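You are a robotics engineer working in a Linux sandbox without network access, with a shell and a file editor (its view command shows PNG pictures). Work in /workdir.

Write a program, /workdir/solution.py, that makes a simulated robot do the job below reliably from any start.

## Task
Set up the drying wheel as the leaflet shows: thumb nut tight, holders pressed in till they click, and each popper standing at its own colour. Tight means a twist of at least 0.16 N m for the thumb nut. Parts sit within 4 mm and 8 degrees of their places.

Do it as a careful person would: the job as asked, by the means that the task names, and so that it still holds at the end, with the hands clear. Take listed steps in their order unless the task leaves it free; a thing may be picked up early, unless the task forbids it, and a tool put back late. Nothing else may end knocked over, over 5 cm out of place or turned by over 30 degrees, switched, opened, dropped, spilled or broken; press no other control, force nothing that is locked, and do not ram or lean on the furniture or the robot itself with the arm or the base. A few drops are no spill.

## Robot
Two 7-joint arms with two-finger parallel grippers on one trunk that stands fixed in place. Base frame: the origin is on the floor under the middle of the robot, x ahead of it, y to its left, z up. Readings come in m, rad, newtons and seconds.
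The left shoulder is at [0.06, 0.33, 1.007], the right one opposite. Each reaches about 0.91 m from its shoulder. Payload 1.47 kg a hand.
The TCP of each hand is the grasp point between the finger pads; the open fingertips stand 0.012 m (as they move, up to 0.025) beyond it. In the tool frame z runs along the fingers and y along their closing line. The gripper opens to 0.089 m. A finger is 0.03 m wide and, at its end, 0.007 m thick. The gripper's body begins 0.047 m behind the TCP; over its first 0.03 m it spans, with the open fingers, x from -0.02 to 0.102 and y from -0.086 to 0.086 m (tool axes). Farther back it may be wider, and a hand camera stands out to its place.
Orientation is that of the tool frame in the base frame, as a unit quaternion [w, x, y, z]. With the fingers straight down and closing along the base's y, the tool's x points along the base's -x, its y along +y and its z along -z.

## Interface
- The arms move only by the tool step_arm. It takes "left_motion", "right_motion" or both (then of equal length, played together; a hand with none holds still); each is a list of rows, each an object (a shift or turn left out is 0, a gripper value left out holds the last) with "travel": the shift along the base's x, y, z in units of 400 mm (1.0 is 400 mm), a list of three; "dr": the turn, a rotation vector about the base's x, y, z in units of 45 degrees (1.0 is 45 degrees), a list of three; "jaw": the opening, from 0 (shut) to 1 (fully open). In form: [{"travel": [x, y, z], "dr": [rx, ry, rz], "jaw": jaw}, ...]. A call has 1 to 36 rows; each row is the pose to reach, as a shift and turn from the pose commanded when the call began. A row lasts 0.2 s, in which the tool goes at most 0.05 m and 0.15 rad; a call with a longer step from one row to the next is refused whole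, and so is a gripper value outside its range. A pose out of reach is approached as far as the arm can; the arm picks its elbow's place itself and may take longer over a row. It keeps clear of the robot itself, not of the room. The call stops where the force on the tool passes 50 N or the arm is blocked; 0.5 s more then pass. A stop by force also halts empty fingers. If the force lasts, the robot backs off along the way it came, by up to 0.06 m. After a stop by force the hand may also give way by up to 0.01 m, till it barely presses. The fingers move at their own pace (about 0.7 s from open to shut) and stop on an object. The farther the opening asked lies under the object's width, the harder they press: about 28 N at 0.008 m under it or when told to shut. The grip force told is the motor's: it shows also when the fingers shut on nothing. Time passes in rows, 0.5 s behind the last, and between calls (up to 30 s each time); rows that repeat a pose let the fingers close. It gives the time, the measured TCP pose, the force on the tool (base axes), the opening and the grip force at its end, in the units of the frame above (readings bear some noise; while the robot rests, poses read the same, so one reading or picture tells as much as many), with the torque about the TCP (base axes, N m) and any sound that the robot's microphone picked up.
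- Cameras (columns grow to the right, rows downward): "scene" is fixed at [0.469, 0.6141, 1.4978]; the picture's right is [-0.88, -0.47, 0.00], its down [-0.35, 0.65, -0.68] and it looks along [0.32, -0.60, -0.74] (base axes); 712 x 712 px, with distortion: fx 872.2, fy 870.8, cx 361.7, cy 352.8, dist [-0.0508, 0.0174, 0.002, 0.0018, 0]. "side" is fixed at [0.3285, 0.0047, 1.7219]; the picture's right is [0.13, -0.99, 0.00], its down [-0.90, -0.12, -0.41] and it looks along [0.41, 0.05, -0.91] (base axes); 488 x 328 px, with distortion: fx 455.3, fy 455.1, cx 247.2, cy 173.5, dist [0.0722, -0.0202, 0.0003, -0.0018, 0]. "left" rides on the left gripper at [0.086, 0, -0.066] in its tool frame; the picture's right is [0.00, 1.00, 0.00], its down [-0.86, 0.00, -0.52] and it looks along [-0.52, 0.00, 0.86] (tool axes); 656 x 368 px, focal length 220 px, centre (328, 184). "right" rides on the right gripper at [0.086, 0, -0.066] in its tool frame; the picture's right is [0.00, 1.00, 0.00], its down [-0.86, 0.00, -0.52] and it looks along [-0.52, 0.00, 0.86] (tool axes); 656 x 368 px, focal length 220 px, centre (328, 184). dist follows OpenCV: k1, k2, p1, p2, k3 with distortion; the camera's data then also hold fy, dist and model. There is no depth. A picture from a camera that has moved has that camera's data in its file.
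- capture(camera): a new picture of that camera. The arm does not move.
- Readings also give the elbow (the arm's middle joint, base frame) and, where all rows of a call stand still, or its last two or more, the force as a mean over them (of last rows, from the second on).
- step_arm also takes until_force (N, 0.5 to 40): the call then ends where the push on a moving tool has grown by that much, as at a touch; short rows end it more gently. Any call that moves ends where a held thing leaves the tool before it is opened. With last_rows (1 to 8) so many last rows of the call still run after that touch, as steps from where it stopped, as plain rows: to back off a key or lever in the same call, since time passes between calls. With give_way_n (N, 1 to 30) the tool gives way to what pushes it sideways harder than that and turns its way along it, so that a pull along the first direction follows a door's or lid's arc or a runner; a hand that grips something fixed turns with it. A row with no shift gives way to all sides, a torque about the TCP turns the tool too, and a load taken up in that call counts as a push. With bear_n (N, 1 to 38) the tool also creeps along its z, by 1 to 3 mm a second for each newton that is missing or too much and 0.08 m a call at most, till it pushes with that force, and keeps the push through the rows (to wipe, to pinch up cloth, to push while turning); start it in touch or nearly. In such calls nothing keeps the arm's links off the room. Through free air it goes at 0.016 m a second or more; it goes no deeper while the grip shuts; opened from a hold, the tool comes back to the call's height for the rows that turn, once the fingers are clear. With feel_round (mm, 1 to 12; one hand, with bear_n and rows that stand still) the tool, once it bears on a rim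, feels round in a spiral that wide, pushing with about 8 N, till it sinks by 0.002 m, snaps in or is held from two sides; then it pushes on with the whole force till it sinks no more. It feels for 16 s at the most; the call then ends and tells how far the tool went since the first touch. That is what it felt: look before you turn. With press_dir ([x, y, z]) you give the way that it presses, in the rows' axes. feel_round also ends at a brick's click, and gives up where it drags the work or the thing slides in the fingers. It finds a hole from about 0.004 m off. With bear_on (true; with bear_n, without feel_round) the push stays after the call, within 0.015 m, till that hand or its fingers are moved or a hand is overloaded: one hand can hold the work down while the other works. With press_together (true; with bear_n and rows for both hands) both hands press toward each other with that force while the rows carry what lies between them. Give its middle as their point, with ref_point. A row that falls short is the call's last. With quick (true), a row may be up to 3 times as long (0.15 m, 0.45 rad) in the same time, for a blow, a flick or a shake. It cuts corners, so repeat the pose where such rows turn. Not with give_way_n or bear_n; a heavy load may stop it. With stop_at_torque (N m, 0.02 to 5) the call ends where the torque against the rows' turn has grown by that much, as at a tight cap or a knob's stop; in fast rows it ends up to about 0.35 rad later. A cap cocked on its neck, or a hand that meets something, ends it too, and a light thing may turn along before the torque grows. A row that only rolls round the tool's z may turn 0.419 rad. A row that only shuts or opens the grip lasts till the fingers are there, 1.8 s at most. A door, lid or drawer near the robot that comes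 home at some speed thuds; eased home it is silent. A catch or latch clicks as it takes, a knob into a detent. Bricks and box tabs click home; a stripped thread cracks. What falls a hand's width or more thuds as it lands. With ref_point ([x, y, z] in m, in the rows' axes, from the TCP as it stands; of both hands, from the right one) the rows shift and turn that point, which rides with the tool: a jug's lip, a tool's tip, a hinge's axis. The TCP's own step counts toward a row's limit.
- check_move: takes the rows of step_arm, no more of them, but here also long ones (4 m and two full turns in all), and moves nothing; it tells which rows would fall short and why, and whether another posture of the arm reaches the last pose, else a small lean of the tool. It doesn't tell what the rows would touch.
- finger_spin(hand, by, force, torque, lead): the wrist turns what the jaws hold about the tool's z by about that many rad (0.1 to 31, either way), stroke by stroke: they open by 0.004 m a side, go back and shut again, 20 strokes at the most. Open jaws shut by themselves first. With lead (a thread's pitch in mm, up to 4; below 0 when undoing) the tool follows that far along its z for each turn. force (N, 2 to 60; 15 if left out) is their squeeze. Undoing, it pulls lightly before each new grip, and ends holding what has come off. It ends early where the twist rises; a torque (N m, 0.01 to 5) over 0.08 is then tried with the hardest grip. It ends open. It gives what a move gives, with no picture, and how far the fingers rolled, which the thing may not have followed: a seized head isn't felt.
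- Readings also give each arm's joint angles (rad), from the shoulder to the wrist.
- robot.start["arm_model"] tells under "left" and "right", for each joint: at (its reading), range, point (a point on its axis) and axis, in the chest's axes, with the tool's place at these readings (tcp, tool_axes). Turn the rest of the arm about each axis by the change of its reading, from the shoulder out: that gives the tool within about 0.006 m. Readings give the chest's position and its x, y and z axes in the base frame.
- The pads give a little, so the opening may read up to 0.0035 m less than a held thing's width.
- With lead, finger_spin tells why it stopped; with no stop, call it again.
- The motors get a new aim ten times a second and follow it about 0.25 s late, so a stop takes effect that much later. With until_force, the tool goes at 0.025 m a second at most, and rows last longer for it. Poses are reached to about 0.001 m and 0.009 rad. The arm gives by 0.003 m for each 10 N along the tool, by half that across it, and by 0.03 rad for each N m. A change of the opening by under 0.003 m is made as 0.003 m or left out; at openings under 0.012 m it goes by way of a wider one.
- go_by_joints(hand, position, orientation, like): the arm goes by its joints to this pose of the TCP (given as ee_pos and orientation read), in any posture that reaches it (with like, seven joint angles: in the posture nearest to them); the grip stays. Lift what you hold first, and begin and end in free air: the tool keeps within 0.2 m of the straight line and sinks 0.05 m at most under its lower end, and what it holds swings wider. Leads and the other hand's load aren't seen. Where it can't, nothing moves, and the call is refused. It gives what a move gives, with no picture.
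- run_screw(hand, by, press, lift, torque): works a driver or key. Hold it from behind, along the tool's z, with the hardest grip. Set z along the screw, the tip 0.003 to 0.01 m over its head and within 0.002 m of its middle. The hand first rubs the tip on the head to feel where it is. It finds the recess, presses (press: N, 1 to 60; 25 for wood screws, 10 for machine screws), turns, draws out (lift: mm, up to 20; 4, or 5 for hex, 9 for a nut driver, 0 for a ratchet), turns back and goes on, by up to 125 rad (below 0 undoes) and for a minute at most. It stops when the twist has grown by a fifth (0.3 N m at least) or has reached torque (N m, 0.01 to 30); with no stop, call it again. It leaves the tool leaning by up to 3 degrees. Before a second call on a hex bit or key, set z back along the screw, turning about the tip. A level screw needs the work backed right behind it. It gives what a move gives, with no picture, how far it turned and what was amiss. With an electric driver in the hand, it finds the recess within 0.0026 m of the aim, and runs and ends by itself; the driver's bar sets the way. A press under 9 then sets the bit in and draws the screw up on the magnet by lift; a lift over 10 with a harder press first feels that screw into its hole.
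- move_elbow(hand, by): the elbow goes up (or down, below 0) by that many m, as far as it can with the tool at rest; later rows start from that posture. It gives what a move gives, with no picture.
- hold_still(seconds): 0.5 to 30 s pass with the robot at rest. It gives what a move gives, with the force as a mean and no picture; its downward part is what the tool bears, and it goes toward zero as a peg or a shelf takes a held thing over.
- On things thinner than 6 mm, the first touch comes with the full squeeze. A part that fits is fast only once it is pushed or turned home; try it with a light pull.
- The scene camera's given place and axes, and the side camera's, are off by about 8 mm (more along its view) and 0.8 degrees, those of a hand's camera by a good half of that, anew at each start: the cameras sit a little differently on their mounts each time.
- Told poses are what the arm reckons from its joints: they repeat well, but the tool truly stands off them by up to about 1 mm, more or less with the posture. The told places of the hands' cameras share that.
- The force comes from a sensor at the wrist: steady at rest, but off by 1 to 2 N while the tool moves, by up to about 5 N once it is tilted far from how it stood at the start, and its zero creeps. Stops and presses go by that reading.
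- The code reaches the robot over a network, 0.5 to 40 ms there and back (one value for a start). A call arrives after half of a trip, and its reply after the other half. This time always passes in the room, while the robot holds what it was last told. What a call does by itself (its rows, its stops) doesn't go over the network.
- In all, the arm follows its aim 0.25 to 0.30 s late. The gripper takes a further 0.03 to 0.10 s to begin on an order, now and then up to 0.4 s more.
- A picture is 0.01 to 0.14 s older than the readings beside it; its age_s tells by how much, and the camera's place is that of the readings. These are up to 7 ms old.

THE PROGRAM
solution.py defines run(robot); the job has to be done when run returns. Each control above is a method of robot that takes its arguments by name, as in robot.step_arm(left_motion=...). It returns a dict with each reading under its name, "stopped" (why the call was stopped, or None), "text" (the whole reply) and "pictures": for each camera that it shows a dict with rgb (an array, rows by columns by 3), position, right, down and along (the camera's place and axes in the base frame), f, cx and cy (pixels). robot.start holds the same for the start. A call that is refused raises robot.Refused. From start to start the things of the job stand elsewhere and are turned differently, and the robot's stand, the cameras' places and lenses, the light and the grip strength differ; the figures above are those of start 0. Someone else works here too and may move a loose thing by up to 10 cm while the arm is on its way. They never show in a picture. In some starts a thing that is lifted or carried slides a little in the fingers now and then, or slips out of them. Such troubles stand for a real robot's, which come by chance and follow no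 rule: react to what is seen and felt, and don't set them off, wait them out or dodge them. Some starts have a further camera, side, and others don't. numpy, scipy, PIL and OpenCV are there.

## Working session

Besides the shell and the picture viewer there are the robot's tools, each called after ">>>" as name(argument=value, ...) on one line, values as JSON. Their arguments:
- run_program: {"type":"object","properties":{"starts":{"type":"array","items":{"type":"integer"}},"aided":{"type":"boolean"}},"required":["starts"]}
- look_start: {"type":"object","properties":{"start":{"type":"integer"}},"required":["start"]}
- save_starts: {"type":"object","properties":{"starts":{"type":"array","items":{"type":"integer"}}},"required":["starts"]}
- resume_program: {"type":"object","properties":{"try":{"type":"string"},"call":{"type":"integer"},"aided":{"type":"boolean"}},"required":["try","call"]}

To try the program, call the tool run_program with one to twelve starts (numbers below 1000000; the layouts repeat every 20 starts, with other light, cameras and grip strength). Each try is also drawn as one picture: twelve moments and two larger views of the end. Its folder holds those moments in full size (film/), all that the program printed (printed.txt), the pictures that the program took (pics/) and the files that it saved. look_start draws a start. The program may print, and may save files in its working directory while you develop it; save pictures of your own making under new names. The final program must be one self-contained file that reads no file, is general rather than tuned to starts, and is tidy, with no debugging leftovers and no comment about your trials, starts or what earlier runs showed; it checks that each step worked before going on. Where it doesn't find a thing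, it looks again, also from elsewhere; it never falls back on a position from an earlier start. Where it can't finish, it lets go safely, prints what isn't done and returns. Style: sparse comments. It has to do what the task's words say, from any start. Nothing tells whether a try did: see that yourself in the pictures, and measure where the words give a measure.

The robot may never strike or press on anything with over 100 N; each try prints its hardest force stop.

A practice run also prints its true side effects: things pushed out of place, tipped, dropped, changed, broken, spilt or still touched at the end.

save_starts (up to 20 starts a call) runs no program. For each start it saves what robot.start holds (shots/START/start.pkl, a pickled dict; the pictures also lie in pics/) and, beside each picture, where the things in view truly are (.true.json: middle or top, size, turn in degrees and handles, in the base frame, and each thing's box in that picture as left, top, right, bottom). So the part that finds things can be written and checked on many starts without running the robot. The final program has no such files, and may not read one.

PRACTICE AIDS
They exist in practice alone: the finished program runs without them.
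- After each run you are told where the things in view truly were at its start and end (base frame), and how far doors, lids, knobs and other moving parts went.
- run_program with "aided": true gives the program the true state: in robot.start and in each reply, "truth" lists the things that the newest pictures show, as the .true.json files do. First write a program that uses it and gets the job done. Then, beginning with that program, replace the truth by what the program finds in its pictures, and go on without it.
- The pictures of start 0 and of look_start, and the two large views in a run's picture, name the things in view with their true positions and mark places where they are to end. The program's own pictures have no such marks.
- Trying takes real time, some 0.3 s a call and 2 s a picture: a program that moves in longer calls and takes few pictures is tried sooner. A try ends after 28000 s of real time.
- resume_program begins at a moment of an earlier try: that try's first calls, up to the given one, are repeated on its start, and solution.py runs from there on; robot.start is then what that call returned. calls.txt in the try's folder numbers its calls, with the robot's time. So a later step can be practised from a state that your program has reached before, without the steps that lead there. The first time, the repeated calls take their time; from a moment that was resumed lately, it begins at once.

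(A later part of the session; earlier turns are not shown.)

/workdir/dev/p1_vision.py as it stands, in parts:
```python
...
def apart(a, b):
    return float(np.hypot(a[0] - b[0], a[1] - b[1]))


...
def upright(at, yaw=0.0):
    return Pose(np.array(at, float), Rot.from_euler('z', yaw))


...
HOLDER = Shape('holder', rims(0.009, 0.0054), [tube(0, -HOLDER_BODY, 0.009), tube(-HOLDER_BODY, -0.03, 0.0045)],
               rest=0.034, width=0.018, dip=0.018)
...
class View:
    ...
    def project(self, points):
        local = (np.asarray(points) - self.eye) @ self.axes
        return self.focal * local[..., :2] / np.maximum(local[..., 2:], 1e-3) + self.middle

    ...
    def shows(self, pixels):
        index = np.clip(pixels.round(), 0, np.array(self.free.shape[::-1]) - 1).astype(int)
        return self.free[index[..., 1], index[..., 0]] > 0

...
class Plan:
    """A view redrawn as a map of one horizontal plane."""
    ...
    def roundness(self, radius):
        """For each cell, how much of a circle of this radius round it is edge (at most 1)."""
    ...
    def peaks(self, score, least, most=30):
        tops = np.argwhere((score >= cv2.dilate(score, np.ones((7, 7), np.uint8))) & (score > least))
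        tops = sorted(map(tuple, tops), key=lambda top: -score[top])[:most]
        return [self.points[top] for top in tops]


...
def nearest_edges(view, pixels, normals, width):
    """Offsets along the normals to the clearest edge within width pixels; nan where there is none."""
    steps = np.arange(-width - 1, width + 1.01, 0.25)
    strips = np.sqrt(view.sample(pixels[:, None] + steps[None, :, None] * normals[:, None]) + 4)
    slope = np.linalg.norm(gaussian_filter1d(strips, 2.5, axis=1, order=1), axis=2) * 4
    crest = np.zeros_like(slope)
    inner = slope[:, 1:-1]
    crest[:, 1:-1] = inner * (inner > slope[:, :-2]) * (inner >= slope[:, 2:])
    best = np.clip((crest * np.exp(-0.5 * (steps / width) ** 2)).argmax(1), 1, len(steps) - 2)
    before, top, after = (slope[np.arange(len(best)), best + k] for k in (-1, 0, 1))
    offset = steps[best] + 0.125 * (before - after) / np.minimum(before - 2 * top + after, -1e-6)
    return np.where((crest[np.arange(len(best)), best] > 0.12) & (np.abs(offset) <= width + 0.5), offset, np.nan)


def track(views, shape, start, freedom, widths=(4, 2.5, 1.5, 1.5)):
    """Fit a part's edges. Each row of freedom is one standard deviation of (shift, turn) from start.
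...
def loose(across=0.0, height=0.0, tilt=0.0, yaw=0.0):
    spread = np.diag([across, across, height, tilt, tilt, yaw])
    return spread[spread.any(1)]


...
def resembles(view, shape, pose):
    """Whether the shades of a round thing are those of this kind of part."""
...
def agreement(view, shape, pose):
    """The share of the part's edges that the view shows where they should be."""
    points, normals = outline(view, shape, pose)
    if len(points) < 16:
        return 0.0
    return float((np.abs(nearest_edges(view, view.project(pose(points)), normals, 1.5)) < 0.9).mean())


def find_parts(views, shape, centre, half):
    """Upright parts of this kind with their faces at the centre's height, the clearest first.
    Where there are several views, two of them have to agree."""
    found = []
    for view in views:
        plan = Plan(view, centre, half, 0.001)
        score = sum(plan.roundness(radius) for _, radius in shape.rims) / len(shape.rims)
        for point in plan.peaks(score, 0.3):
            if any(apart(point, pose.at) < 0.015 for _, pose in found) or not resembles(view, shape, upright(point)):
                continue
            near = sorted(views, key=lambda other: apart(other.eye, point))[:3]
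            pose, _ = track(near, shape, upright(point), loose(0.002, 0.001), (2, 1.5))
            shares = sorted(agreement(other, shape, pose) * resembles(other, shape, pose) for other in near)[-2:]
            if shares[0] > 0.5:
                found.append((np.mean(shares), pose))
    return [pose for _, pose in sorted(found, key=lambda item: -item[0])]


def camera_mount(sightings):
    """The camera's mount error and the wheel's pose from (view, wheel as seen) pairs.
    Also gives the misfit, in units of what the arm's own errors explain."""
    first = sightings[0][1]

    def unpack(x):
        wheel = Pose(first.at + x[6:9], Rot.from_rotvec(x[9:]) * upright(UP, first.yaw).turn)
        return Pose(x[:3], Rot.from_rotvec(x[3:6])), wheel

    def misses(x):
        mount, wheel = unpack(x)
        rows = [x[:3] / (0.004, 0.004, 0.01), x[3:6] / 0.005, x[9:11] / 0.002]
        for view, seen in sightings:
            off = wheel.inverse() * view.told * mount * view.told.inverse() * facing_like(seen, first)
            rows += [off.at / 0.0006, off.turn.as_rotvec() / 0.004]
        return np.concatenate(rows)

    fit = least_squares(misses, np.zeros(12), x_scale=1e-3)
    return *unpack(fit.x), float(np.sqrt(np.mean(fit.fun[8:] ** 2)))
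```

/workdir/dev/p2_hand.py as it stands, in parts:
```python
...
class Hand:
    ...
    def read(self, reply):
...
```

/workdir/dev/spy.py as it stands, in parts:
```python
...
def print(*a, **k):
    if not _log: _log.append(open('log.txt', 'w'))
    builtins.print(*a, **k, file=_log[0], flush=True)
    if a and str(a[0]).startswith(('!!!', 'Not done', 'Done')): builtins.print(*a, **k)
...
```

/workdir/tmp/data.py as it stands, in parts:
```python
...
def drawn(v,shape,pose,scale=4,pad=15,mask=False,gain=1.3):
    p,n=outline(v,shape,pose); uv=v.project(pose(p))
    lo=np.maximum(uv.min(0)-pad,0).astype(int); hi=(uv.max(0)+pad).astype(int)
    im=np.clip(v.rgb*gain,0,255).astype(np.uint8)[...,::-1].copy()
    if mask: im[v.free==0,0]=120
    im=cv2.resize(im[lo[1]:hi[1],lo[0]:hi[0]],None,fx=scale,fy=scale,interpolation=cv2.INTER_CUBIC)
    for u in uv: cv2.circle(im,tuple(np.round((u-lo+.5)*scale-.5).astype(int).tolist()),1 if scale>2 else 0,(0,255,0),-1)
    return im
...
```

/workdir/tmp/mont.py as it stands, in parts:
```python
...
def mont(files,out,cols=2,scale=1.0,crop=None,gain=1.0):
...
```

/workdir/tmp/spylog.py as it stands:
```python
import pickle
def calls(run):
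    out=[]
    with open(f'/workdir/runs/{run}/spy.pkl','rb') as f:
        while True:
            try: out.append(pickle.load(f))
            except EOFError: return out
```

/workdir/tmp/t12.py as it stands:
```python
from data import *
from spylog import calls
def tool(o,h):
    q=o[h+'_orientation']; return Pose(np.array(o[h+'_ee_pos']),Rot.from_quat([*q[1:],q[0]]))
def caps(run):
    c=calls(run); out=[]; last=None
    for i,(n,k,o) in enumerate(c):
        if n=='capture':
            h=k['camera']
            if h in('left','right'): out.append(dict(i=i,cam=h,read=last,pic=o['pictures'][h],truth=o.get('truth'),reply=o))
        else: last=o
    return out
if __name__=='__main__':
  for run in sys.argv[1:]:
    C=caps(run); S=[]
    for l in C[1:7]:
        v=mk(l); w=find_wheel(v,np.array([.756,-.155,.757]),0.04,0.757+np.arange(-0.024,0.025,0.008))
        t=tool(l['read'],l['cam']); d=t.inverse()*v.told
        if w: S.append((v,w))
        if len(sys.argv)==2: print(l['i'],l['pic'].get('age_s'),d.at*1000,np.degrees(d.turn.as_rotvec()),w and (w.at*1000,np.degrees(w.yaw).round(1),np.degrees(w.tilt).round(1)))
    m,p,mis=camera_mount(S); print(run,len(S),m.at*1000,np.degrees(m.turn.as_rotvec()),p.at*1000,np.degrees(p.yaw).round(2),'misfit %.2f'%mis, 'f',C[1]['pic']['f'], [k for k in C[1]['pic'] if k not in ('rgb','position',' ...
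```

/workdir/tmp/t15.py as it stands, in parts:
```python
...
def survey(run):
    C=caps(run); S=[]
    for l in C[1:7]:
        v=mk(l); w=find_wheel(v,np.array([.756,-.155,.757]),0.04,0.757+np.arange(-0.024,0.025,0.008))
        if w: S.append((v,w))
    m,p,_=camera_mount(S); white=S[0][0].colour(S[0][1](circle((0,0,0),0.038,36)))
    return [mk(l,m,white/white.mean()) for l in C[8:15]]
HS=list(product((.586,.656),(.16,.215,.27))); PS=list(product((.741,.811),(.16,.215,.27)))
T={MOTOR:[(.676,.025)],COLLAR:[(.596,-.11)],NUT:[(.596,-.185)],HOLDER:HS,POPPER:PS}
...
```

```bash
cd /workdir; sed -i 's/crest\[np.arange(len(best)), best\] > 0.12/crest[np.arange(len(best)), best] > 0.4/' dev/p1_vision.py; cd tmp; cat > t16.py <<'EOF'
from t15 import *
import time
def cands(views,shape,centre,half):
    found=[]
    for view in views:
        plan=Plan(view,centre,half,0.001)
        score=sum(plan.roundness(r) for _,r in shape.rims)/len(shape.rims)
        for point in plan.peaks(score,0.3):
            if any(apart(point,p.at)<0.003 for _,p,_ in found) or not resembles(view,shape,upright(point)): continue
            near=sorted((o for o in views if o.shows(o.project(point))),key=lambda o:apart(o.eye,point))[:4]
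            if len(near)<2: continue
            pose,_=track(near,shape,upright(point),loose(0.002,0.001),(2,1.5))
            a=np.array([agreement(o,shape,pose) for o in near]); r=np.array([resembles(o,shape,pose) for o in near])
            found.append((a,pose,r))
    return found
out={}
for run in runs:
    V=survey(run); t0=time.time()
    for sh in T:
        out[run,sh.name]=[(a,p.at,r) for a,p,r in cands(V,sh,(0.67,0.05,0.749+sh.rest),0.42)]
    print(run,time.time()-t0)
pickle.dump(out,open('cands.pkl','wb'))
EOF
python3 t16.py; cat > t17.py <<'EOF'
from t15 import *
out=pickle.load(open('cands.pkl','rb'))
SC={'best2':lambda a,r:np.sort(a)[-2:].mean(),'2nd':lambda a,r:np.sort(a)[-2],'best3':lambda a,r:np.sort(a)[-3:].mean(),'best3r':lambda a,r:np.sort(a*r)[-3:].mean(),'2ndr':lambda a,r:np.sort(a*r)[-2]}
for sh in T:
  for nm,f in SC.items():
    line=[]
    for run in runs:
        F=[(f(a,r),p) for a,p,r in out[run,sh.name] if min(apart(p,(0.06,0.33)),apart(p,(0.06,-0.33)))<0.85]
        tr=[max([s for s,p in F if apart(p,t)<0.004],default=0) for t in T[sh]]
        fa=[(s,p) for s,p in F if all(apart(p,t)>0.015 for t in T[sh]) and apart(p,(.756,-.155))>0.08]
        w=max(fa,key=lambda x:x[0],default=(0,np.zeros(3)))
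        line.append('%.2f/%.2f'%(min(tr),w[0]))
    print('%-7s%-7s'%(sh.name[:6],nm),' '.join(line))
EOF
python3 t17.py
```

```text
019_start0 8.636705875396729
019_start2 8.639739513397217
019_start3 8.603977680206299
019_start5 8.565450191497803
019_start6 8.69884729385376
019_start7 8.61867094039917
019_start8 8.73071002960205
019_start9 8.637141466140747
motor  best2   0.95/0.00 0.94/0.24 0.90/0.00 0.91/0.00 0.99/0.00 0.96/0.00 0.86/0.00 0.85/0.40
motor  2nd     0.95/0.00 0.93/0.20 0.82/0.00 0.88/0.00 0.97/0.00 0.93/0.00 0.82/0.00 0.80/0.40
motor  best3   0.91/0.00 0.90/0.18 0.81/0.00 0.90/0.00 0.98/0.00 0.94/0.00 0.81/0.00 0.83/0.36
motor  best3r  0.91/0.00 0.78/0.12 0.67/0.00 0.81/0.00 0.93/0.00 0.91/0.00 0.71/0.00 0.79/0.13
motor  2ndr    0.95/0.00 0.82/0.08 0.62/0.00 0.88/0.00 0.97/0.00 0.90/0.00 0.70/0.00 0.80/0.00
clamp  best2   0.98/0.48 0.87/0.52 0.96/0.52 0.95/0.57 0.98/0.57 0.98/0.56 0.94/0.54 0.95/0.54
clamp  2nd     0.96/0.44 0.86/0.43 0.92/0.50 0.91/0.52 0.96/0.53 0.97/0.54 0.89/0.53 0.89/0.49
clamp  best3   0.95/0.45 0.85/0.47 0.91/0.49 0.94/0.53 0.95/0.54 0.95/0.51 0.93/0.50 0.93/0.49
clamp  best3r  0.95/0.23 0.85/0.22 0.91/0.22 0.94/0.28 0.95/0.30 0.95/0.31 0.93/0.24 0.93/0.35
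clamp  2ndr    0.96/0.30 0.86/0.19 0.92/0.24 0.91/0.39 0.96/0.29 0.97/0.38 0.89/0.29 0.89/0.35
thumb  best2   0.74/0.51 0.62/0.57 0.75/0.49 0.81/0.54 0.89/0.54 0.85/0.56 0.88/0.49 0.91/0.51
thumb  2nd     0.70/0.46 0.61/0.53 0.74/0.42 0.67/0.48 0.84/0.51 0.84/0.55 0.86/0.49 0.89/0.49
thumb  best3   0.72/0.47 0.61/0.53 0.72/0.46 0.76/0.52 0.87/0.50 0.83/0.55 0.87/0.48 0.85/0.49
thumb  best3r  0.72/0.47 0.61/0.36 0.72/0.46 0.76/0.44 0.87/0.45 0.83/0.49 0.87/0.45 0.85/0.48
thumb  2ndr    0.70/0.46 0.61/0.37 0.74/0.42 0.67/0.41 0.84/0.43 0.84/0.51 0.86/0.45 0.89/0.49
holder best2   0.72/0.55 0.71/0.54 0.35/0.54 0.71/0.61 0.78/0.60 0.39/0.58 0.45/0.62 0.83/0.57
holder 2nd     0.66/0.53 0.62/0.42 0.33/0.51 0.71/0.55 0.73/0.56 0.39/0.55 0.40/0.58 0.78/0.53
holder best3   0.65/0.55 0.62/0.45 0.34/0.43 0.68/0.53 0.74/0.49 0.38/0.53 0.44/0.48 0.76/0.44
holder best3r  0.56/0.26 0.62/0.14 0.33/0.19 0.68/0.22 0.74/0.19 0.38/0.19 0.44/0.22 0.76/0.21
holder 2ndr    0.52/0.00 0.62/0.00 0.33/0.00 0.71/0.00 0.73/0.18 0.39/0.00 0.40/0.00 0.78/0.00
popper best2   0.72/0.41 0.65/0.41 0.60/0.39 0.78/0.46 0.82/0.39 0.80/0.49 0.70/0.39 0.72/0.45
popper 2nd     0.71/0.32 0.55/0.30 0.50/0.32 0.69/0.44 0.77/0.35 0.77/0.45 0.64/0.39 0.68/0.37
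popper best3   0.71/0.29 0.60/0.28 0.56/0.31 0.73/0.41 0.78/0.35 0.78/0.39 0.68/0.31 0.71/0.35
popper best3r  0.71/0.27 0.60/0.24 0.56/0.23 0.73/0.37 0.78/0.35 0.78/0.39 0.68/0.31 0.71/0.33
popper 2ndr    0.71/0.32 0.55/0.25 0.50/0.27 0.69/0.41 0.77/0.32 0.77/0.45 0.64/0.35 0.68/0.35
```

```bash
cd /workdir/tmp; cat > t18.py <<'EOF'
from t15 import *
out=pickle.load(open('cands.pkl','rb'))
ims=[]
for run in ['019_start3','019_start7','019_start8','019_start0']:
    for t in HS:
        F=[(np.sort(a*r)[-3:].mean(),a,p,r) for a,p,r in out[run,'holder'] if apart(p,t)<0.004]
        b=max(F,key=lambda x:x[0])
        if b[0]<0.6:
            print(run,t,[(a,p*1000,r) for _,a,p,r in F])
            V=survey(run); p=upright((*t,0.783)); near=sorted((o for o in V if o.shows(o.project(p.at))),key=lambda o:apart(o.eye,p.at))[:4]
            ims+=[drawn(o,HOLDER,upright(b[2]),6,8) for o in near]
mont(ims,'a.png',4)
EOF
python3 t18.py
```

```text
019_start3 (0.586, 0.215) [(array([0.33, 0.31, 0.28, 0.37]), array([582.76, 213.54, 783.22]), array([ True, False,  True,  True]))]
019_start3 (0.586, 0.27) [(array([0.61, 0.7 , 0.43, 0.47]), array([584.76, 269.95, 782.51]), array([ True,  True,  True,  True]))]
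019_start3 (0.656, 0.16) [(array([0.4 , 0.5 , 0.47, 0.64]), array([654.22, 159.76, 783.57]), array([ True,  True,  True,  True]))]
019_start7 (0.586, 0.16) [(array([0.45, 0.35, 0.49, 0.42]), array([584.64, 158.52, 783.43]), array([ True,  True,  True,  True]))]
019_start7 (0.586, 0.27) [(array([0.4 , 0.35, 0.35, 0.39]), array([583.89, 267.28, 782.34]), array([ True,  True,  True,  True]))]
019_start7 (0.656, 0.16) [(array([0.42, 0.4 , 0.49, 0.52]), array([655.11, 158.35, 783.27]), array([ True,  True,  True,  True]))]
019_start8 (0.586, 0.27) [(array([0.58, 0.47, 0.56, 0.64]), array([584.08, 268.81, 782.72]), array([ True,  True,  True,  True]))]
019_start8 (0.656, 0.27) [(array([0.4 , 0.38, 0.4 , 0.51]), array([652.58, 269.21, 781.99]), array([ True,  True,  True,  True]))]
019_start0 (0.586, 0.27) [(array([0.66, 0.78, 0.5 , 0.52]), array([586.45, 269.68, 782.96]), array([ True, False,  True,  True]))]
```

View /workdir/tmp/a.png

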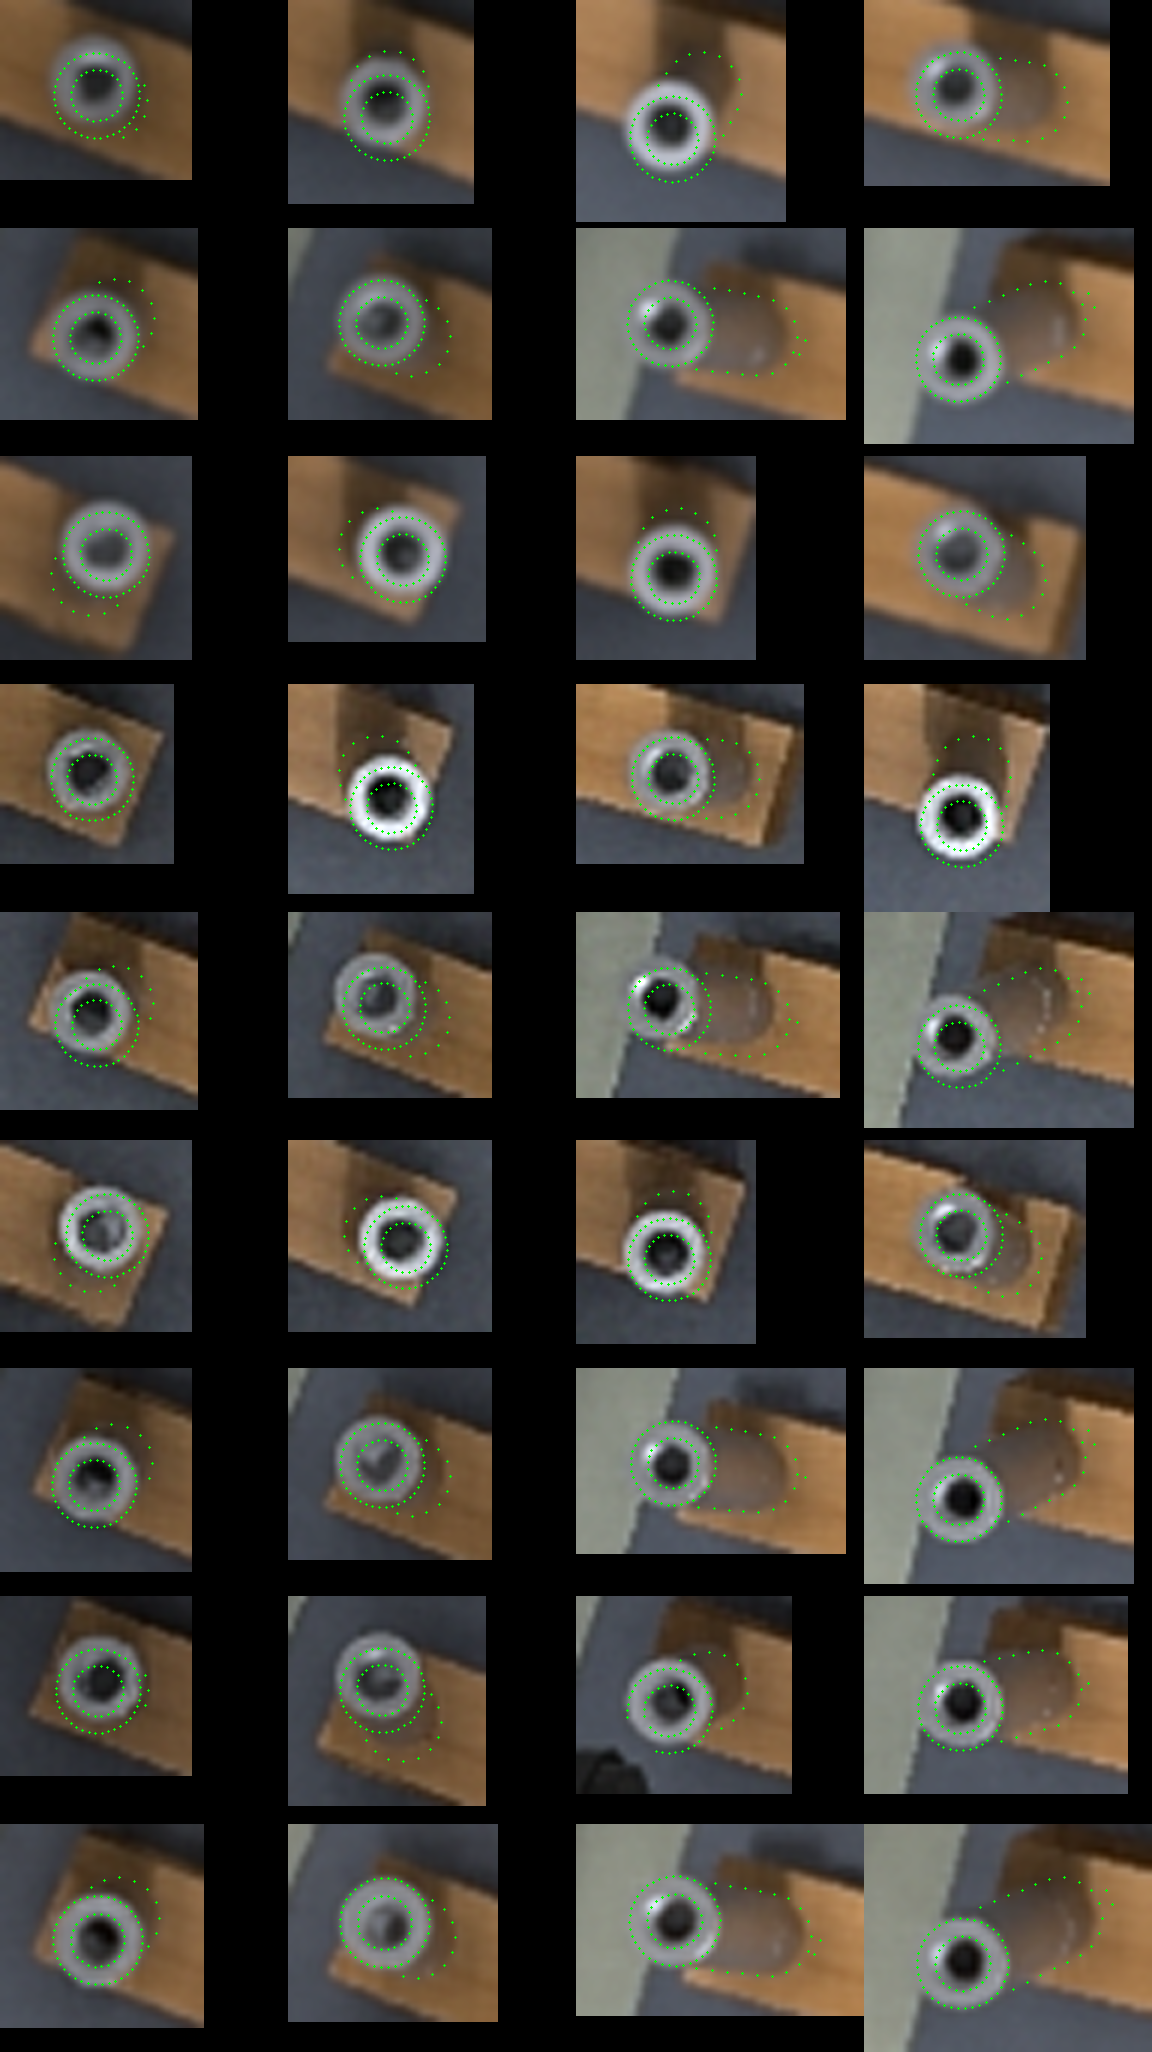

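```bash
cd /workdir; python3 - <<'EOF'
V='dev/p1_vision.py'
s=open(V).read(); i=s.index('def find_parts'); j=s.index('def camera_mount')
s=s[:i]+'''def find_parts(views, shape, centre, half):
    """Upright parts of this kind with their faces at the centre's height, the clearest first.
    Where there are several views, the best three count."""
    plans = [Plan(view, centre, half, 0.001) for view in views]
    scores = [np.mean([plan.roundness(radius) for _, radius in shape.rims], axis=0) for plan in plans]
    found = []
    for point in plans[0].peaks(np.sort(scores, axis=0)[-3:].mean(0), 0.2):
        near = [view for view in views if view.shows(view.project(point))]
        near = sorted(near, key=lambda view: apart(view.eye, point))[:4]
        if len(near) >= min(len(views), 2) and any(resembles(view, shape, upright(point)) for view in near):
            pose, _ = track(near, shape, upright(point), loose(0.002, 0.001), (2, 1.5, 1.5))
            shares = sorted(agreement(view, shape, pose) * resembles(view, shape, pose) for view in near)
            found.append((np.mean(shares[-3:]), pose))
    return [pose for share, pose in sorted(found, key=lambda item: -item[0]) if share > 0.45]


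'''+s[j:]
open(V,'w').write(s)
EOF
cd tmp; cat > t19.py <<'EOF'
from t15 import *
import inspect
src=open('/workdir/dev/p1_vision.py').read(); src=src[src.index('def find_parts'):src.index('def camera_mount')].replace("return [pose for share, pose in sorted(found, key=lambda item: -item[0]) if share > 0.45]","return found")
exec(src)
R={}
for run in runs:
    V=survey(run)
    for sh in T:
        F=[(s,p.at) for s,p in find_parts(V,sh,(0.67,0.05,0.749+sh.rest),0.42)]
        tr=[max([s for s,p in F if apart(p,t)<0.004],default=0) for t in T[sh]]
        fa=[(s,p) for s,p in F if all(apart(p,t)>0.015 for t in T[sh]) and apart(p,(.756,-.155))>0.08]
        w=max(fa,key=lambda x:x[0],default=(0,np.zeros(3)))
        R.setdefault(sh.name,[]).append('%.2f/%.2f'%(min(tr),w[0])+(str((w[1][:2]*1000).astype(int)) if w[0]>0.45 else ''))
for k in R: print('%-7s'%k[:6],' '.join(R[k]))
EOF
time python3 t19.py
```

```text
motor   0.82/0.12 0.77/0.10 0.69/0.15 0.81/0.24 0.93/0.20 0.89/0.23 0.71/0.15 0.79/0.22
clamp   0.95/0.33 0.84/0.21 0.92/0.24 0.94/0.23 0.95/0.22 0.95/0.30 0.93/0.26 0.93/0.21
thumb   0.73/0.48[586 275] 0.63/0.38 0.73/0.45[585 276] 0.76/0.39 0.87/0.45[585 275] 0.83/0.48[585 275] 0.84/0.34 0.85/0.47[584 276]
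holder  0.56/0.13 0.62/0.11 0.65/0.09 0.69/0.14 0.74/0.16 0.75/0.35 0.74/0.15 0.77/0.30
popper  0.70/0.24 0.62/0.22 0.65/0.23 0.74/0.17 0.78/0.19 0.79/0.39 0.73/0.19 0.72/0.23
real	0m53.492s
user	0m55.318s
sys	0m1.015s
```

```bash
cd /workdir; grep -n "TROUBLE" -B7 -A3 runs/019_start0/printed.txt | cut -c1-260; grep " load \| lean " runs/019_start0/printed.txt | cut -c1-170; tail -3 runs/019_start0/printed.txt | head -2 | cut -c1-900
```

```text
41-  #137 follow thumb nut False met 0.49 [676.4, 24.5, 866.6] d [0.0, 0.0, 0.0] yaw -26.4 tilt 0.2
42-SAVED c call 138
43-=== seat_holder 2 call 138
44-PLAN holder [586.3, 214.2, 783.2] -> [732.7, -8.3, 842.1] cost 0.99 left [16.0, -2.4, -26.7]
45-  #142 follow holder True met 0.82 [586.3, 214.7, 783.1] d [-0.1, 0.4, -0.1] yaw 0.0 tilt 0.0
46-  #146 follow holder True met 0.72 [585.8, 214.7, 783.0] d [-0.5, -0.0, -0.1] yaw 0.0 tilt 0.0
47-  #150 l 370.1 {} [0.6665, 0.087, 0.9208] F [-0.5, -0.6, -0.7] M [0.08, -0.1, 0.03] gap 0.0 stopped in row 5 (left hand): the held thing left the tool; the commanded pose is now the measured one ['heard: thud']
48:!!! TROUBLE seat_holder (2,) Trouble('the left hand was stopped on its way')
49-  TRUTH [('eel', 676, 25, 823, -90, 0), ('lar', 676, 25, 839, -117, 0), ('nut', 676, 25, 851, -73, 0), ('der', 592, 116, 758, -59, 93)]
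50-  TRUTH [('eel', 676, 25, 823, -90, 0), ('lar', 676, 25, 839, -117, 0), ('nut', 676, 25, 851, -73, 0), ('der', 592, 116, 758, -59, 93)]
51-SAVED lost152 call 152
--
107-  lower -> 6.0
108-  #290 l 539.9 {} [0.6194, 0.0565, 0.8461] F [-2.0, 1.3, 19.9] M [0.02, 0.04, 0.02] gap 0.018  ['heard: snap']
109-  #294 follow wheel True met 1.00 [675.9, 24.6, 819.9] d [-0.1, -0.3, 0.0] yaw -179.4 tilt 0.2
110-  #294 follow holder True met 0.80 [618.6, 56.9, 841.0] d [-0.7, 0.4, -1.0] yaw -0.0 tilt 0.2
111-   CLICK True [-0.7395  0.3992 -1.0202]
112-SAVED d call 294
113-=== stand_popper 2 call 294
114:!!! TROUBLE stand_popper (2,) KeyError(2)
115-=== stand_popper 3 call 294
116-PLAN popper [741.7, 159.3, 853.1] -> [731.9, 57.7, 926.7] cost 0.57 left [12.0, -64.1, -22.1]
117-  #298 follow popper True met 0.80 [741.1, 159.7, 852.9] d [-0.6, 0.4, -0.2] yaw 0.0 tilt 0.0
  #63 load wheel met 1.00 d(tool) [-1.1, 0.4, 3.8] rot [-0.8, -0.5, 2.2] gap 0.0417 ('ERR', [1.1, -0.1, 1.3], 0)
  #65 load wheel met 1.00 d(tool) [-0.1, -0.2, -0.2] rot [0.0, -0.0, 0.0] gap 0.0417 ('ERR', [0.6, 0.2, 0.4], 0)
  #103 load clamp collar met 0.65 d(tool) [-0.1, 0.1, -0.5] rot [0.1, 0.7, 0.0] gap 0.024 ('ERR', [0.1, -0.9, 0.7], 0)
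  #123 load thumb nut met 0.55 d(tool) [-0.6, 0.0, -0.0] rot [0.0, 0.8, 0.0] gap 0.032 ('ERR', [0.6, 0.0, -0.5], 0)
  #165 load holder met 0.81 d(tool) [-0.3, 0.4, -0.2] rot [-0.0, 0.8, -0.0] gap 0.0177 ('ERR', [-0.5, -0.7, -0.0], 1)
  #193 load holder met 0.76 d(tool) [-0.5, 0.4, 0.2] rot [0.0, 0.9, 0.0] gap 0.018 ('ERR', [-0.1, -0.4, -1.1], 0)
  #224 load holder met 0.79 d(tool) [-0.3, 0.3, 0.6] rot [-0.1, 0.8, 0.0] gap 0.018 ('ERR', [-0.6, 0.3, -0.9], 0)
  #254 load holder met 0.85 d(tool) [0.7, 0.5, 1.1] rot [-0.0, -0.5, 0.0] gap 0.0177 ('ERR', [-0.4, -0.3, -0.4], 1)
  #280 load holder met 0.86 d(tool) [-0.0, -0.2, 0.4] rot [-0.1, 0.5, 0.0] gap 0.018 ('ERR', [-0.3, -0.2, -0.1], 0)
  #308 load popper met 0.80 d(tool) [-0.5, 0.0, 0.2] rot [0.2, 0.8, -0.0] gap 0.0219 ('ERR', [-0.1, -0.2, -0.1], 0)
  #312 lean 3 [1.0, -1.0]
  #316 lean 3 [0.2, -0.1]
  #330 load popper met 0.77 d(tool) [-0.2, 0.4, 0.7] rot [0.4, 0.7, 0.0] gap 0.0216 ('ERR', [0.1, -0.7, -1.2], 1)
  #334 lean 1 [1.1, -0.8]
  #338 lean 1 [-0.3, -0.1]
  #352 load popper met 0.77 d(tool) [-0.4, 0.5, 0.6] rot [0.0, 0.7, -0.0] gap 0.0216 ('ERR', [0.1, -0.8, -0.7], 0)
  #356 lean 4 [1.1, -0.3]
  #360 lean 4 [6.4, -7.2]
  #374 load popper met 0.69 d(tool) [-0.6, -0.2, 0.5] rot [-0.3, 0.4, 0.0] gap 0.0219 ('ERR', [0.8, -0.8, 0.9], 0)
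  #378 lean 0 [0.1, 0.1]
  #382 lean 0 [6.6, -2.1]
  #396 load popper met 0.71 d(tool) [-0.8, 0.5, 0.6] rot [-0.1, 1.1, 0.0] gap 0.0219 ('ERR', [0.3, -0.0, -1.3], 0)
  #399 lean 5 [1.5, -0.8]
  #403 lean 5 [5.6, 0.9]
  #406 lean 3 [0.3, -0.3]
  #406 lean 1 [-0.7, 0.2]
  #406 lean 4 [6.0, -7.7]
  #406 lean 0 [7.1, -2.4]
  #406 lean 5 [5.0, 0.6]
  #406 lean 5 [5.0, 0.6]
  TRUTH [('eel', 676, 25, 823, -89, 0), ('lar', 676, 25, 839, -117, 0), ('per', 676, -40, 879, -22, 0), ('per', 732, 58, 879, 146, 0), ('per', 678, 86, 879, 32, 6), ('per', 621, 58, 879, 48, 3), ('per', 624, -9, 880, 85, 5), ('nut', 676, 25, 851, -73, 0), ('der', 620, -8, 827, -34, 1), ('der', 675, 90, 827, -83, 3), ('der', 676, -40, 826, -105, 0), ('der', 619, 57, 826, -69, 0), ('der', 592, 116, 758, -59, 93), ('der', 732, 59, 826, -81, 0)]
```

```bash
cd /workdir/tmp; cat > t11.py <<'EOF'
from spylog import calls
import numpy as np,sys
c=calls(sys.argv[1]); a,b=int(sys.argv[2]),int(sys.argv[3]); x0,y0=float(sys.argv[4]),float(sys.argv[5]); h=sys.argv[6] if len(sys.argv)>6 else 'left'
for i,(n,k,o) in enumerate(c):
    if a<=i<=b and n=='capture':
        print(i,[(x['name'][-3:],*[int(round(v*1000)) for v in x['centre']],x['tilt'],int(x['yaw'])) for x in o['truth'] if x['name'][-3:] in('per','eel','der') and (np.hypot(x['centre'][0]-x0,x['centre'][1]-y0)<.015 or x['name'][-1]=='l')])
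    elif a<=i<=b: print(i,o['t'],o[h+'_ee_pos'],o[h+'_finger_gap'],o[h+'_contact_force'],o[h+'_moment'])
EOF
python3 t11.py 019_start0 351 360 .675 .09; python3 t11.py 019_start0 373 382 .62 -.008;  python3 t11.py 019_start0 395 403 .62 .057; grep "PLAN popper" ../runs/019_start0/printed.txt
```

```text
351 617.9 [0.6592, 0.0967, 0.947] 0.0216 [-0.5, -1.1, -0.8] [0.12, -0.12, 0.1]
352 [('eel', 676, 25, 823, 0, -89), ('per', 664, 95, 905, 0, 31), ('der', 675, 90, 827, 3, -83)]
353 619.2 [0.6705, 0.0908, 0.9477] 0.0216 [-0.5, -0.9, -0.7] [0.09, -0.12, 0.09]
354 620.2 [0.6714, 0.0916, 0.9488] 0.0216 [-0.5, -1.0, -0.7] [0.11, -0.13, 0.09]
355 624.9 [0.6715, 0.091, 0.9211] 0.0216 [-0.4, -1.3, 0.6] [0.14, -0.11, 0.11]
356 [('eel', 676, 25, 823, 0, -90), ('per', 676, 89, 879, 1, 31), ('der', 676, 90, 826, 2, -83)]
357 626.2 [0.6711, 0.0914, 0.9216] 0.0216 [-0.6, -1.6, 0.0] [0.12, -0.12, 0.11]
358 627.4 [0.6711, 0.0914, 0.9216] 0.0396 [-0.5, -1.1, -0.4] [0.14, -0.12, 0.1]
359 628.6 [0.6705, 0.0919, 0.9673] 0.0396 [-0.4, -1.1, -0.6] [0.12, -0.1, 0.1]
360 [('eel', 676, 25, 823, 0, -89), ('per', 679, 85, 879, 6, 32), ('der', 675, 90, 827, 3, -83)]
373 646.4 [0.6069, -0.0002, 0.9463] 0.0219 [0.2, -0.6, -0.7] [0.06, 0.0, 0.03]
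374 [('eel', 676, 25, 823, 0, -89), ('per', 609, -1, 904, 0, 84), ('der', 620, -8, 827, 1, -34)]
375 647.7 [0.6174, -0.0079, 0.9461] 0.0219 [0.1, -0.6, -0.5] [0.08, -0.01, 0.02]
376 648.7 [0.6182, -0.0075, 0.9458] 0.0219 [0.0, -0.8, -0.3] [0.1, -0.02, 0.03]
377 653.2 [0.6185, -0.0076, 0.9215] 0.0219 [0.3, -0.7, 0.7] [0.08, -0.03, 0.03]
378 [('eel', 676, 25, 823, 0, -89), ('per', 620, -8, 879, 0, 84), ('der', 620, -8, 827, 1, -34)]
379 654.5 [0.6185, -0.0076, 0.9219] 0.0219 [0.3, -0.6, 0.3] [0.09, -0.03, 0.03]
380 655.6 [0.6185, -0.0076, 0.9218] 0.0396 [0.0, -0.7, -0.4] [0.09, -0.02, 0.03]
381 656.9 [0.6186, -0.008, 0.968] 0.0396 [0.1, -0.8, -0.4] [0.1, 0.0, 0.03]
382 [('eel', 676, 25, 823, 0, -89), ('per', 624, -9, 880, 5, 84), ('der', 620, -8, 827, 1, -34)]
395 675.0 [0.604, 0.0641, 0.9476] 0.0219 [-0.2, -1.1, -0.6] [0.12, -0.07, 0.1]
396 [('eel', 676, 25, 823, 0, -89), ('per', 609, 61, 906, 0, 48), ('der', 619, 57, 826, 0, -69)]
397 676.2 [0.6145, 0.0593, 0.9489] 0.0219 [-0.5, -0.9, -0.6] [0.1, -0.11, 0.09]
398 681.0 [0.6147, 0.0594, 0.92] 0.0219 [0.2, -1.5, 0.4] [0.09, -0.11, 0.1]
399 [('eel', 676, 25, 823, 1, -89), ('per', 619, 57, 879, 1, 48), ('der', 619, 57, 826, 1, -69)]
400 682.3 [0.6138, 0.0597, 0.9206] 0.0219 [0.9, -1.8, 0.5] [0.08, -0.23, 0.12]
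401 683.5 [0.6138, 0.0597, 0.9206] 0.0396 [-0.3, -1.2, -0.5] [0.13, -0.09, 0.11]
402 684.7 [0.613, 0.0603, 0.9667] 0.0396 [-0.5, -1.2, -0.6] [0.14, -0.11, 0.12]
403 [('eel', 676, 25, 823, 0, -89), ('per', 621, 58, 879, 3, 48), ('der', 619, 57, 826, 0, -69)]
PLAN popper [741.7, 159.3, 853.1] -> [731.9, 57.7, 926.7] cost 0.57 left [12.0, -64.1, -22.1]
PLAN popper [741.9, 214.4, 853.1] -> [677.3, -40.7, 927.0] cost 1.06 left [24.0, 50.4, -31.0]
PLAN popper [812.0, 159.2, 852.9] -> [674.9, 89.9, 927.2] cost 1.68 left [28.0, 7.2, -21.3]
PLAN popper [741.8, 269.2, 853.9] -> [619.8, -8.8, 927.2] cost 0.49 left [12.0, -5.1, -31.2]
PLAN popper [811.8, 214.1, 852.9] -> [619.5, 56.3, 927.5] cost 1.31 left [32.0, 11.2, -26.1]
```

```bash
cd /workdir/tmp; grep -n "=== seat_holder\|PLAN holder\|snap\|lower ->" ../runs/019_start0/printed.txt | sed -n 4,30p | cut -c1-130; python3 t11.py 019_start0 222 240 .675 .09
```

```text
43:=== seat_holder 2 call 138
44:PLAN holder [586.3, 214.2, 783.2] -> [732.7, -8.3, 842.1] cost 0.99 left [16.0, -2.4, -26.7]
52:=== seat_holder 3 call 152
53:PLAN holder [586.2, 159.2, 783.1] -> [732.6, 56.7, 842.0] cost 0.78 left [12.0, -8.0, -2.1]
59:  lower -> 4.6
60:  #175 l 398.7 {} [0.7291, 0.0572, 0.849] F [-0.1, -0.5, 15.5] M [0.04, -0.12, 0.01] gap 0.0177  ['heard: snap']
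64:=== seat_holder 1 call 179
65:PLAN holder [656.1, 159.2, 783.0] -> [676.6, -40.4, 842.3] cost 0.83 left [12.0, -46.0, -61.0]
71:  lower -> 5.2
72:  #206 l 436.8 {} [0.6757, -0.0376, 0.8475] F [1.6, -1.2, 24.1] M [0.03, -0.09, -0.01] gap 0.018  ['heard: snap']
76:=== seat_holder 4 call 210
77:PLAN holder [656.3, 214.3, 783.1] -> [674.5, 89.8, 841.7] cost 0.14 left [0.0, -61.0, -51.4]
83:  lower -> 5.7
84:  #236 l 473.5 {} [0.6762, 0.0886, 0.8439] F [0.5, 0.5, 23.4] M [-0.03, 0.03, -0.01] gap 0.0177  ['heard: snap']
88:=== seat_holder 0 call 240
89:PLAN holder [656.6, 269.4, 783.0] -> [619.7, -8.1, 842.0] cost 0.14 left [0.0, -65.8, -11.1]
95:  lower -> 5.1
96:  #262 l 505.9 {} [0.6206, -0.0086, 0.8491] F [-1.0, -0.2, 12.2] M [0.03, 0.03, 0.02] gap 0.0177  ['heard: snap']
100:=== seat_holder 5 call 266
101:PLAN holder [586.6, 269.2, 783.3] -> [619.7, 57.1, 841.8] cost 0.44 left [0.0, -46.6, -26.0]
107:  lower -> 6.0
108:  #290 l 539.9 {} [0.6194, 0.0565, 0.8461] F [-2.0, 1.3, 19.9] M [0.02, 0.04, 0.02] gap 0.018  ['heard: snap']
123:  lower -> -0.6
136:  lower -> -2.6
149:  lower -> -1.9
162:  lower -> 0.1
175:  lower -> -3.6
222 457.2 [0.6748, 0.0888, 0.9109] 0.018 [0.1, -0.6, -0.6] [0.08, 0.01, 0.0]
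223 458.4 [0.6751, 0.0898, 0.8615] 0.018 [0.2, -0.7, -0.7] [0.09, 0.01, 0.0]
224 [('eel', 676, 25, 823, 0, -89), ('der', 675, 90, 840, 0, -80)]
225 459.7 [0.6746, 0.0889, 0.8622] 0.018 [0.1, -0.5, -0.6] [0.08, 0.01, 0.01]
226 460.7 [0.6748, 0.0888, 0.8612] 0.018 [0.2, -0.4, -0.6] [0.05, 0.01, 0.0]
227 462.7 [0.6754, 0.0885, 0.8545] 0.018 [0.4, -0.4, 0.4] [0.07, 0.03, 0.02]
228 463.9 [0.6757, 0.0885, 0.8542] 0.018 [-0.5, 0.4, 3.4] [0.07, 0.08, 0.01]
229 465.1 [0.6754, 0.0887, 0.8529] 0.018 [0.2, -0.2, 6.5] [0.07, 0.06, 0.01]
230 466.3 [0.6757, 0.0887, 0.8525] 0.018 [-1.3, 0.6, 10.1] [0.09, 0.11, -0.01]
231 467.5 [0.6758, 0.0887, 0.852] 0.018 [-1.3, 0.6, 13.3] [0.1, 0.09, -0.01]
232 468.7 [0.676, 0.0889, 0.8508] 0.018 [-1.5, 1.5, 16.2] [0.13, 0.05, -0.01]
233 469.9 [0.676, 0.0889, 0.8503] 0.018 [-0.4, 1.0, 19.2] [0.12, -0.01, 0.01]
234 471.1 [0.6765, 0.0884, 0.8498] 0.018 [-1.3, 1.4, 21.9] [0.14, 0.04, 0.0]
235 472.3 [0.6762, 0.0882, 0.8464] 0.0177 [1.6, -0.6, 21.7] [0.14, 0.01, 0.03]
236 473.5 [0.6762, 0.0886, 0.8439] 0.0177 [0.5, 0.5, 23.4] [-0.03, 0.03, -0.01]
237 476.1 [0.6753, 0.0893, 0.8453] 0.0177 [0.0, -0.8, -1.5] [0.08, 0.03, 0.01]
238 477.3 [0.6758, 0.0885, 0.8463] 0.0355 [0.4, -0.2, -0.5] [0.03, 0.04, 0.01]
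239 478.4 [0.676, 0.0885, 0.8767] 0.0355 [0.3, -0.3, -0.5] [0.03, 0.05, 0.02]
240 [('eel', 675, 25, 823, 0, -89), ('der', 675, 90, 827, 4, -83)]
```

```bash
cd /workdir; ls; ls dev tmp; wc -l dev/*.py; cat build.sh
```

```text
__pycache__
build.sh
dev
pics
runs
shots
solution.py
start0
tmp
dev:
__pycache__
base.py
exp1.py
exp2.py
exp3.py
p1_vision.py
p2_hand.py
p3_job.py
p4_steps.py
spy.py
vis.py

tmp:
a.png
b.png
cands.pkl
data.py
fixR0.npy
geo.py
m_scene0.png
m_scene1.png
m_side0.png
m_side1.png
mont.py
mounts.pkl
mounts2.pkl
replay.py
spylog.py
stock_017_start1.pkl
stock_017_start2.pkl
stock_017_start3.pkl
stock_017_start4.pkl
stock_019_start0.pkl
stock_019_start2.pkl
stock_019_start3.pkl
stock_019_start5.pkl
stock_019_start6.pkl
stock_019_start7.pkl
stock_019_start8.pkl
stock_019_start9.pkl
summ.py
t1.py
t10.py
t11.py
t12.py
t13.py
t14.py
t15.py
t16.py
t17.py
t18.py
t19.py
t2.py
t3.py
t4.py
t5.py
t6.py
t7.py
t8.py
t9.py
   57 dev/base.py
   47 dev/exp1.py
   37 dev/exp2.py
   32 dev/exp3.py
  426 dev/p1_vision.py
  174 dev/p2_hand.py
  379 dev/p3_job.py
  108 dev/p4_steps.py
   82 dev/spy.py
   57 dev/vis.py
 1399 total
#!/bin/bash
cd /workdir; cat dev/p[0-9]_*.py "$@" > solution.py; python3 -m py_compile solution.py && python3 -m pyflakes solution.py 2>/dev/null | head
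```

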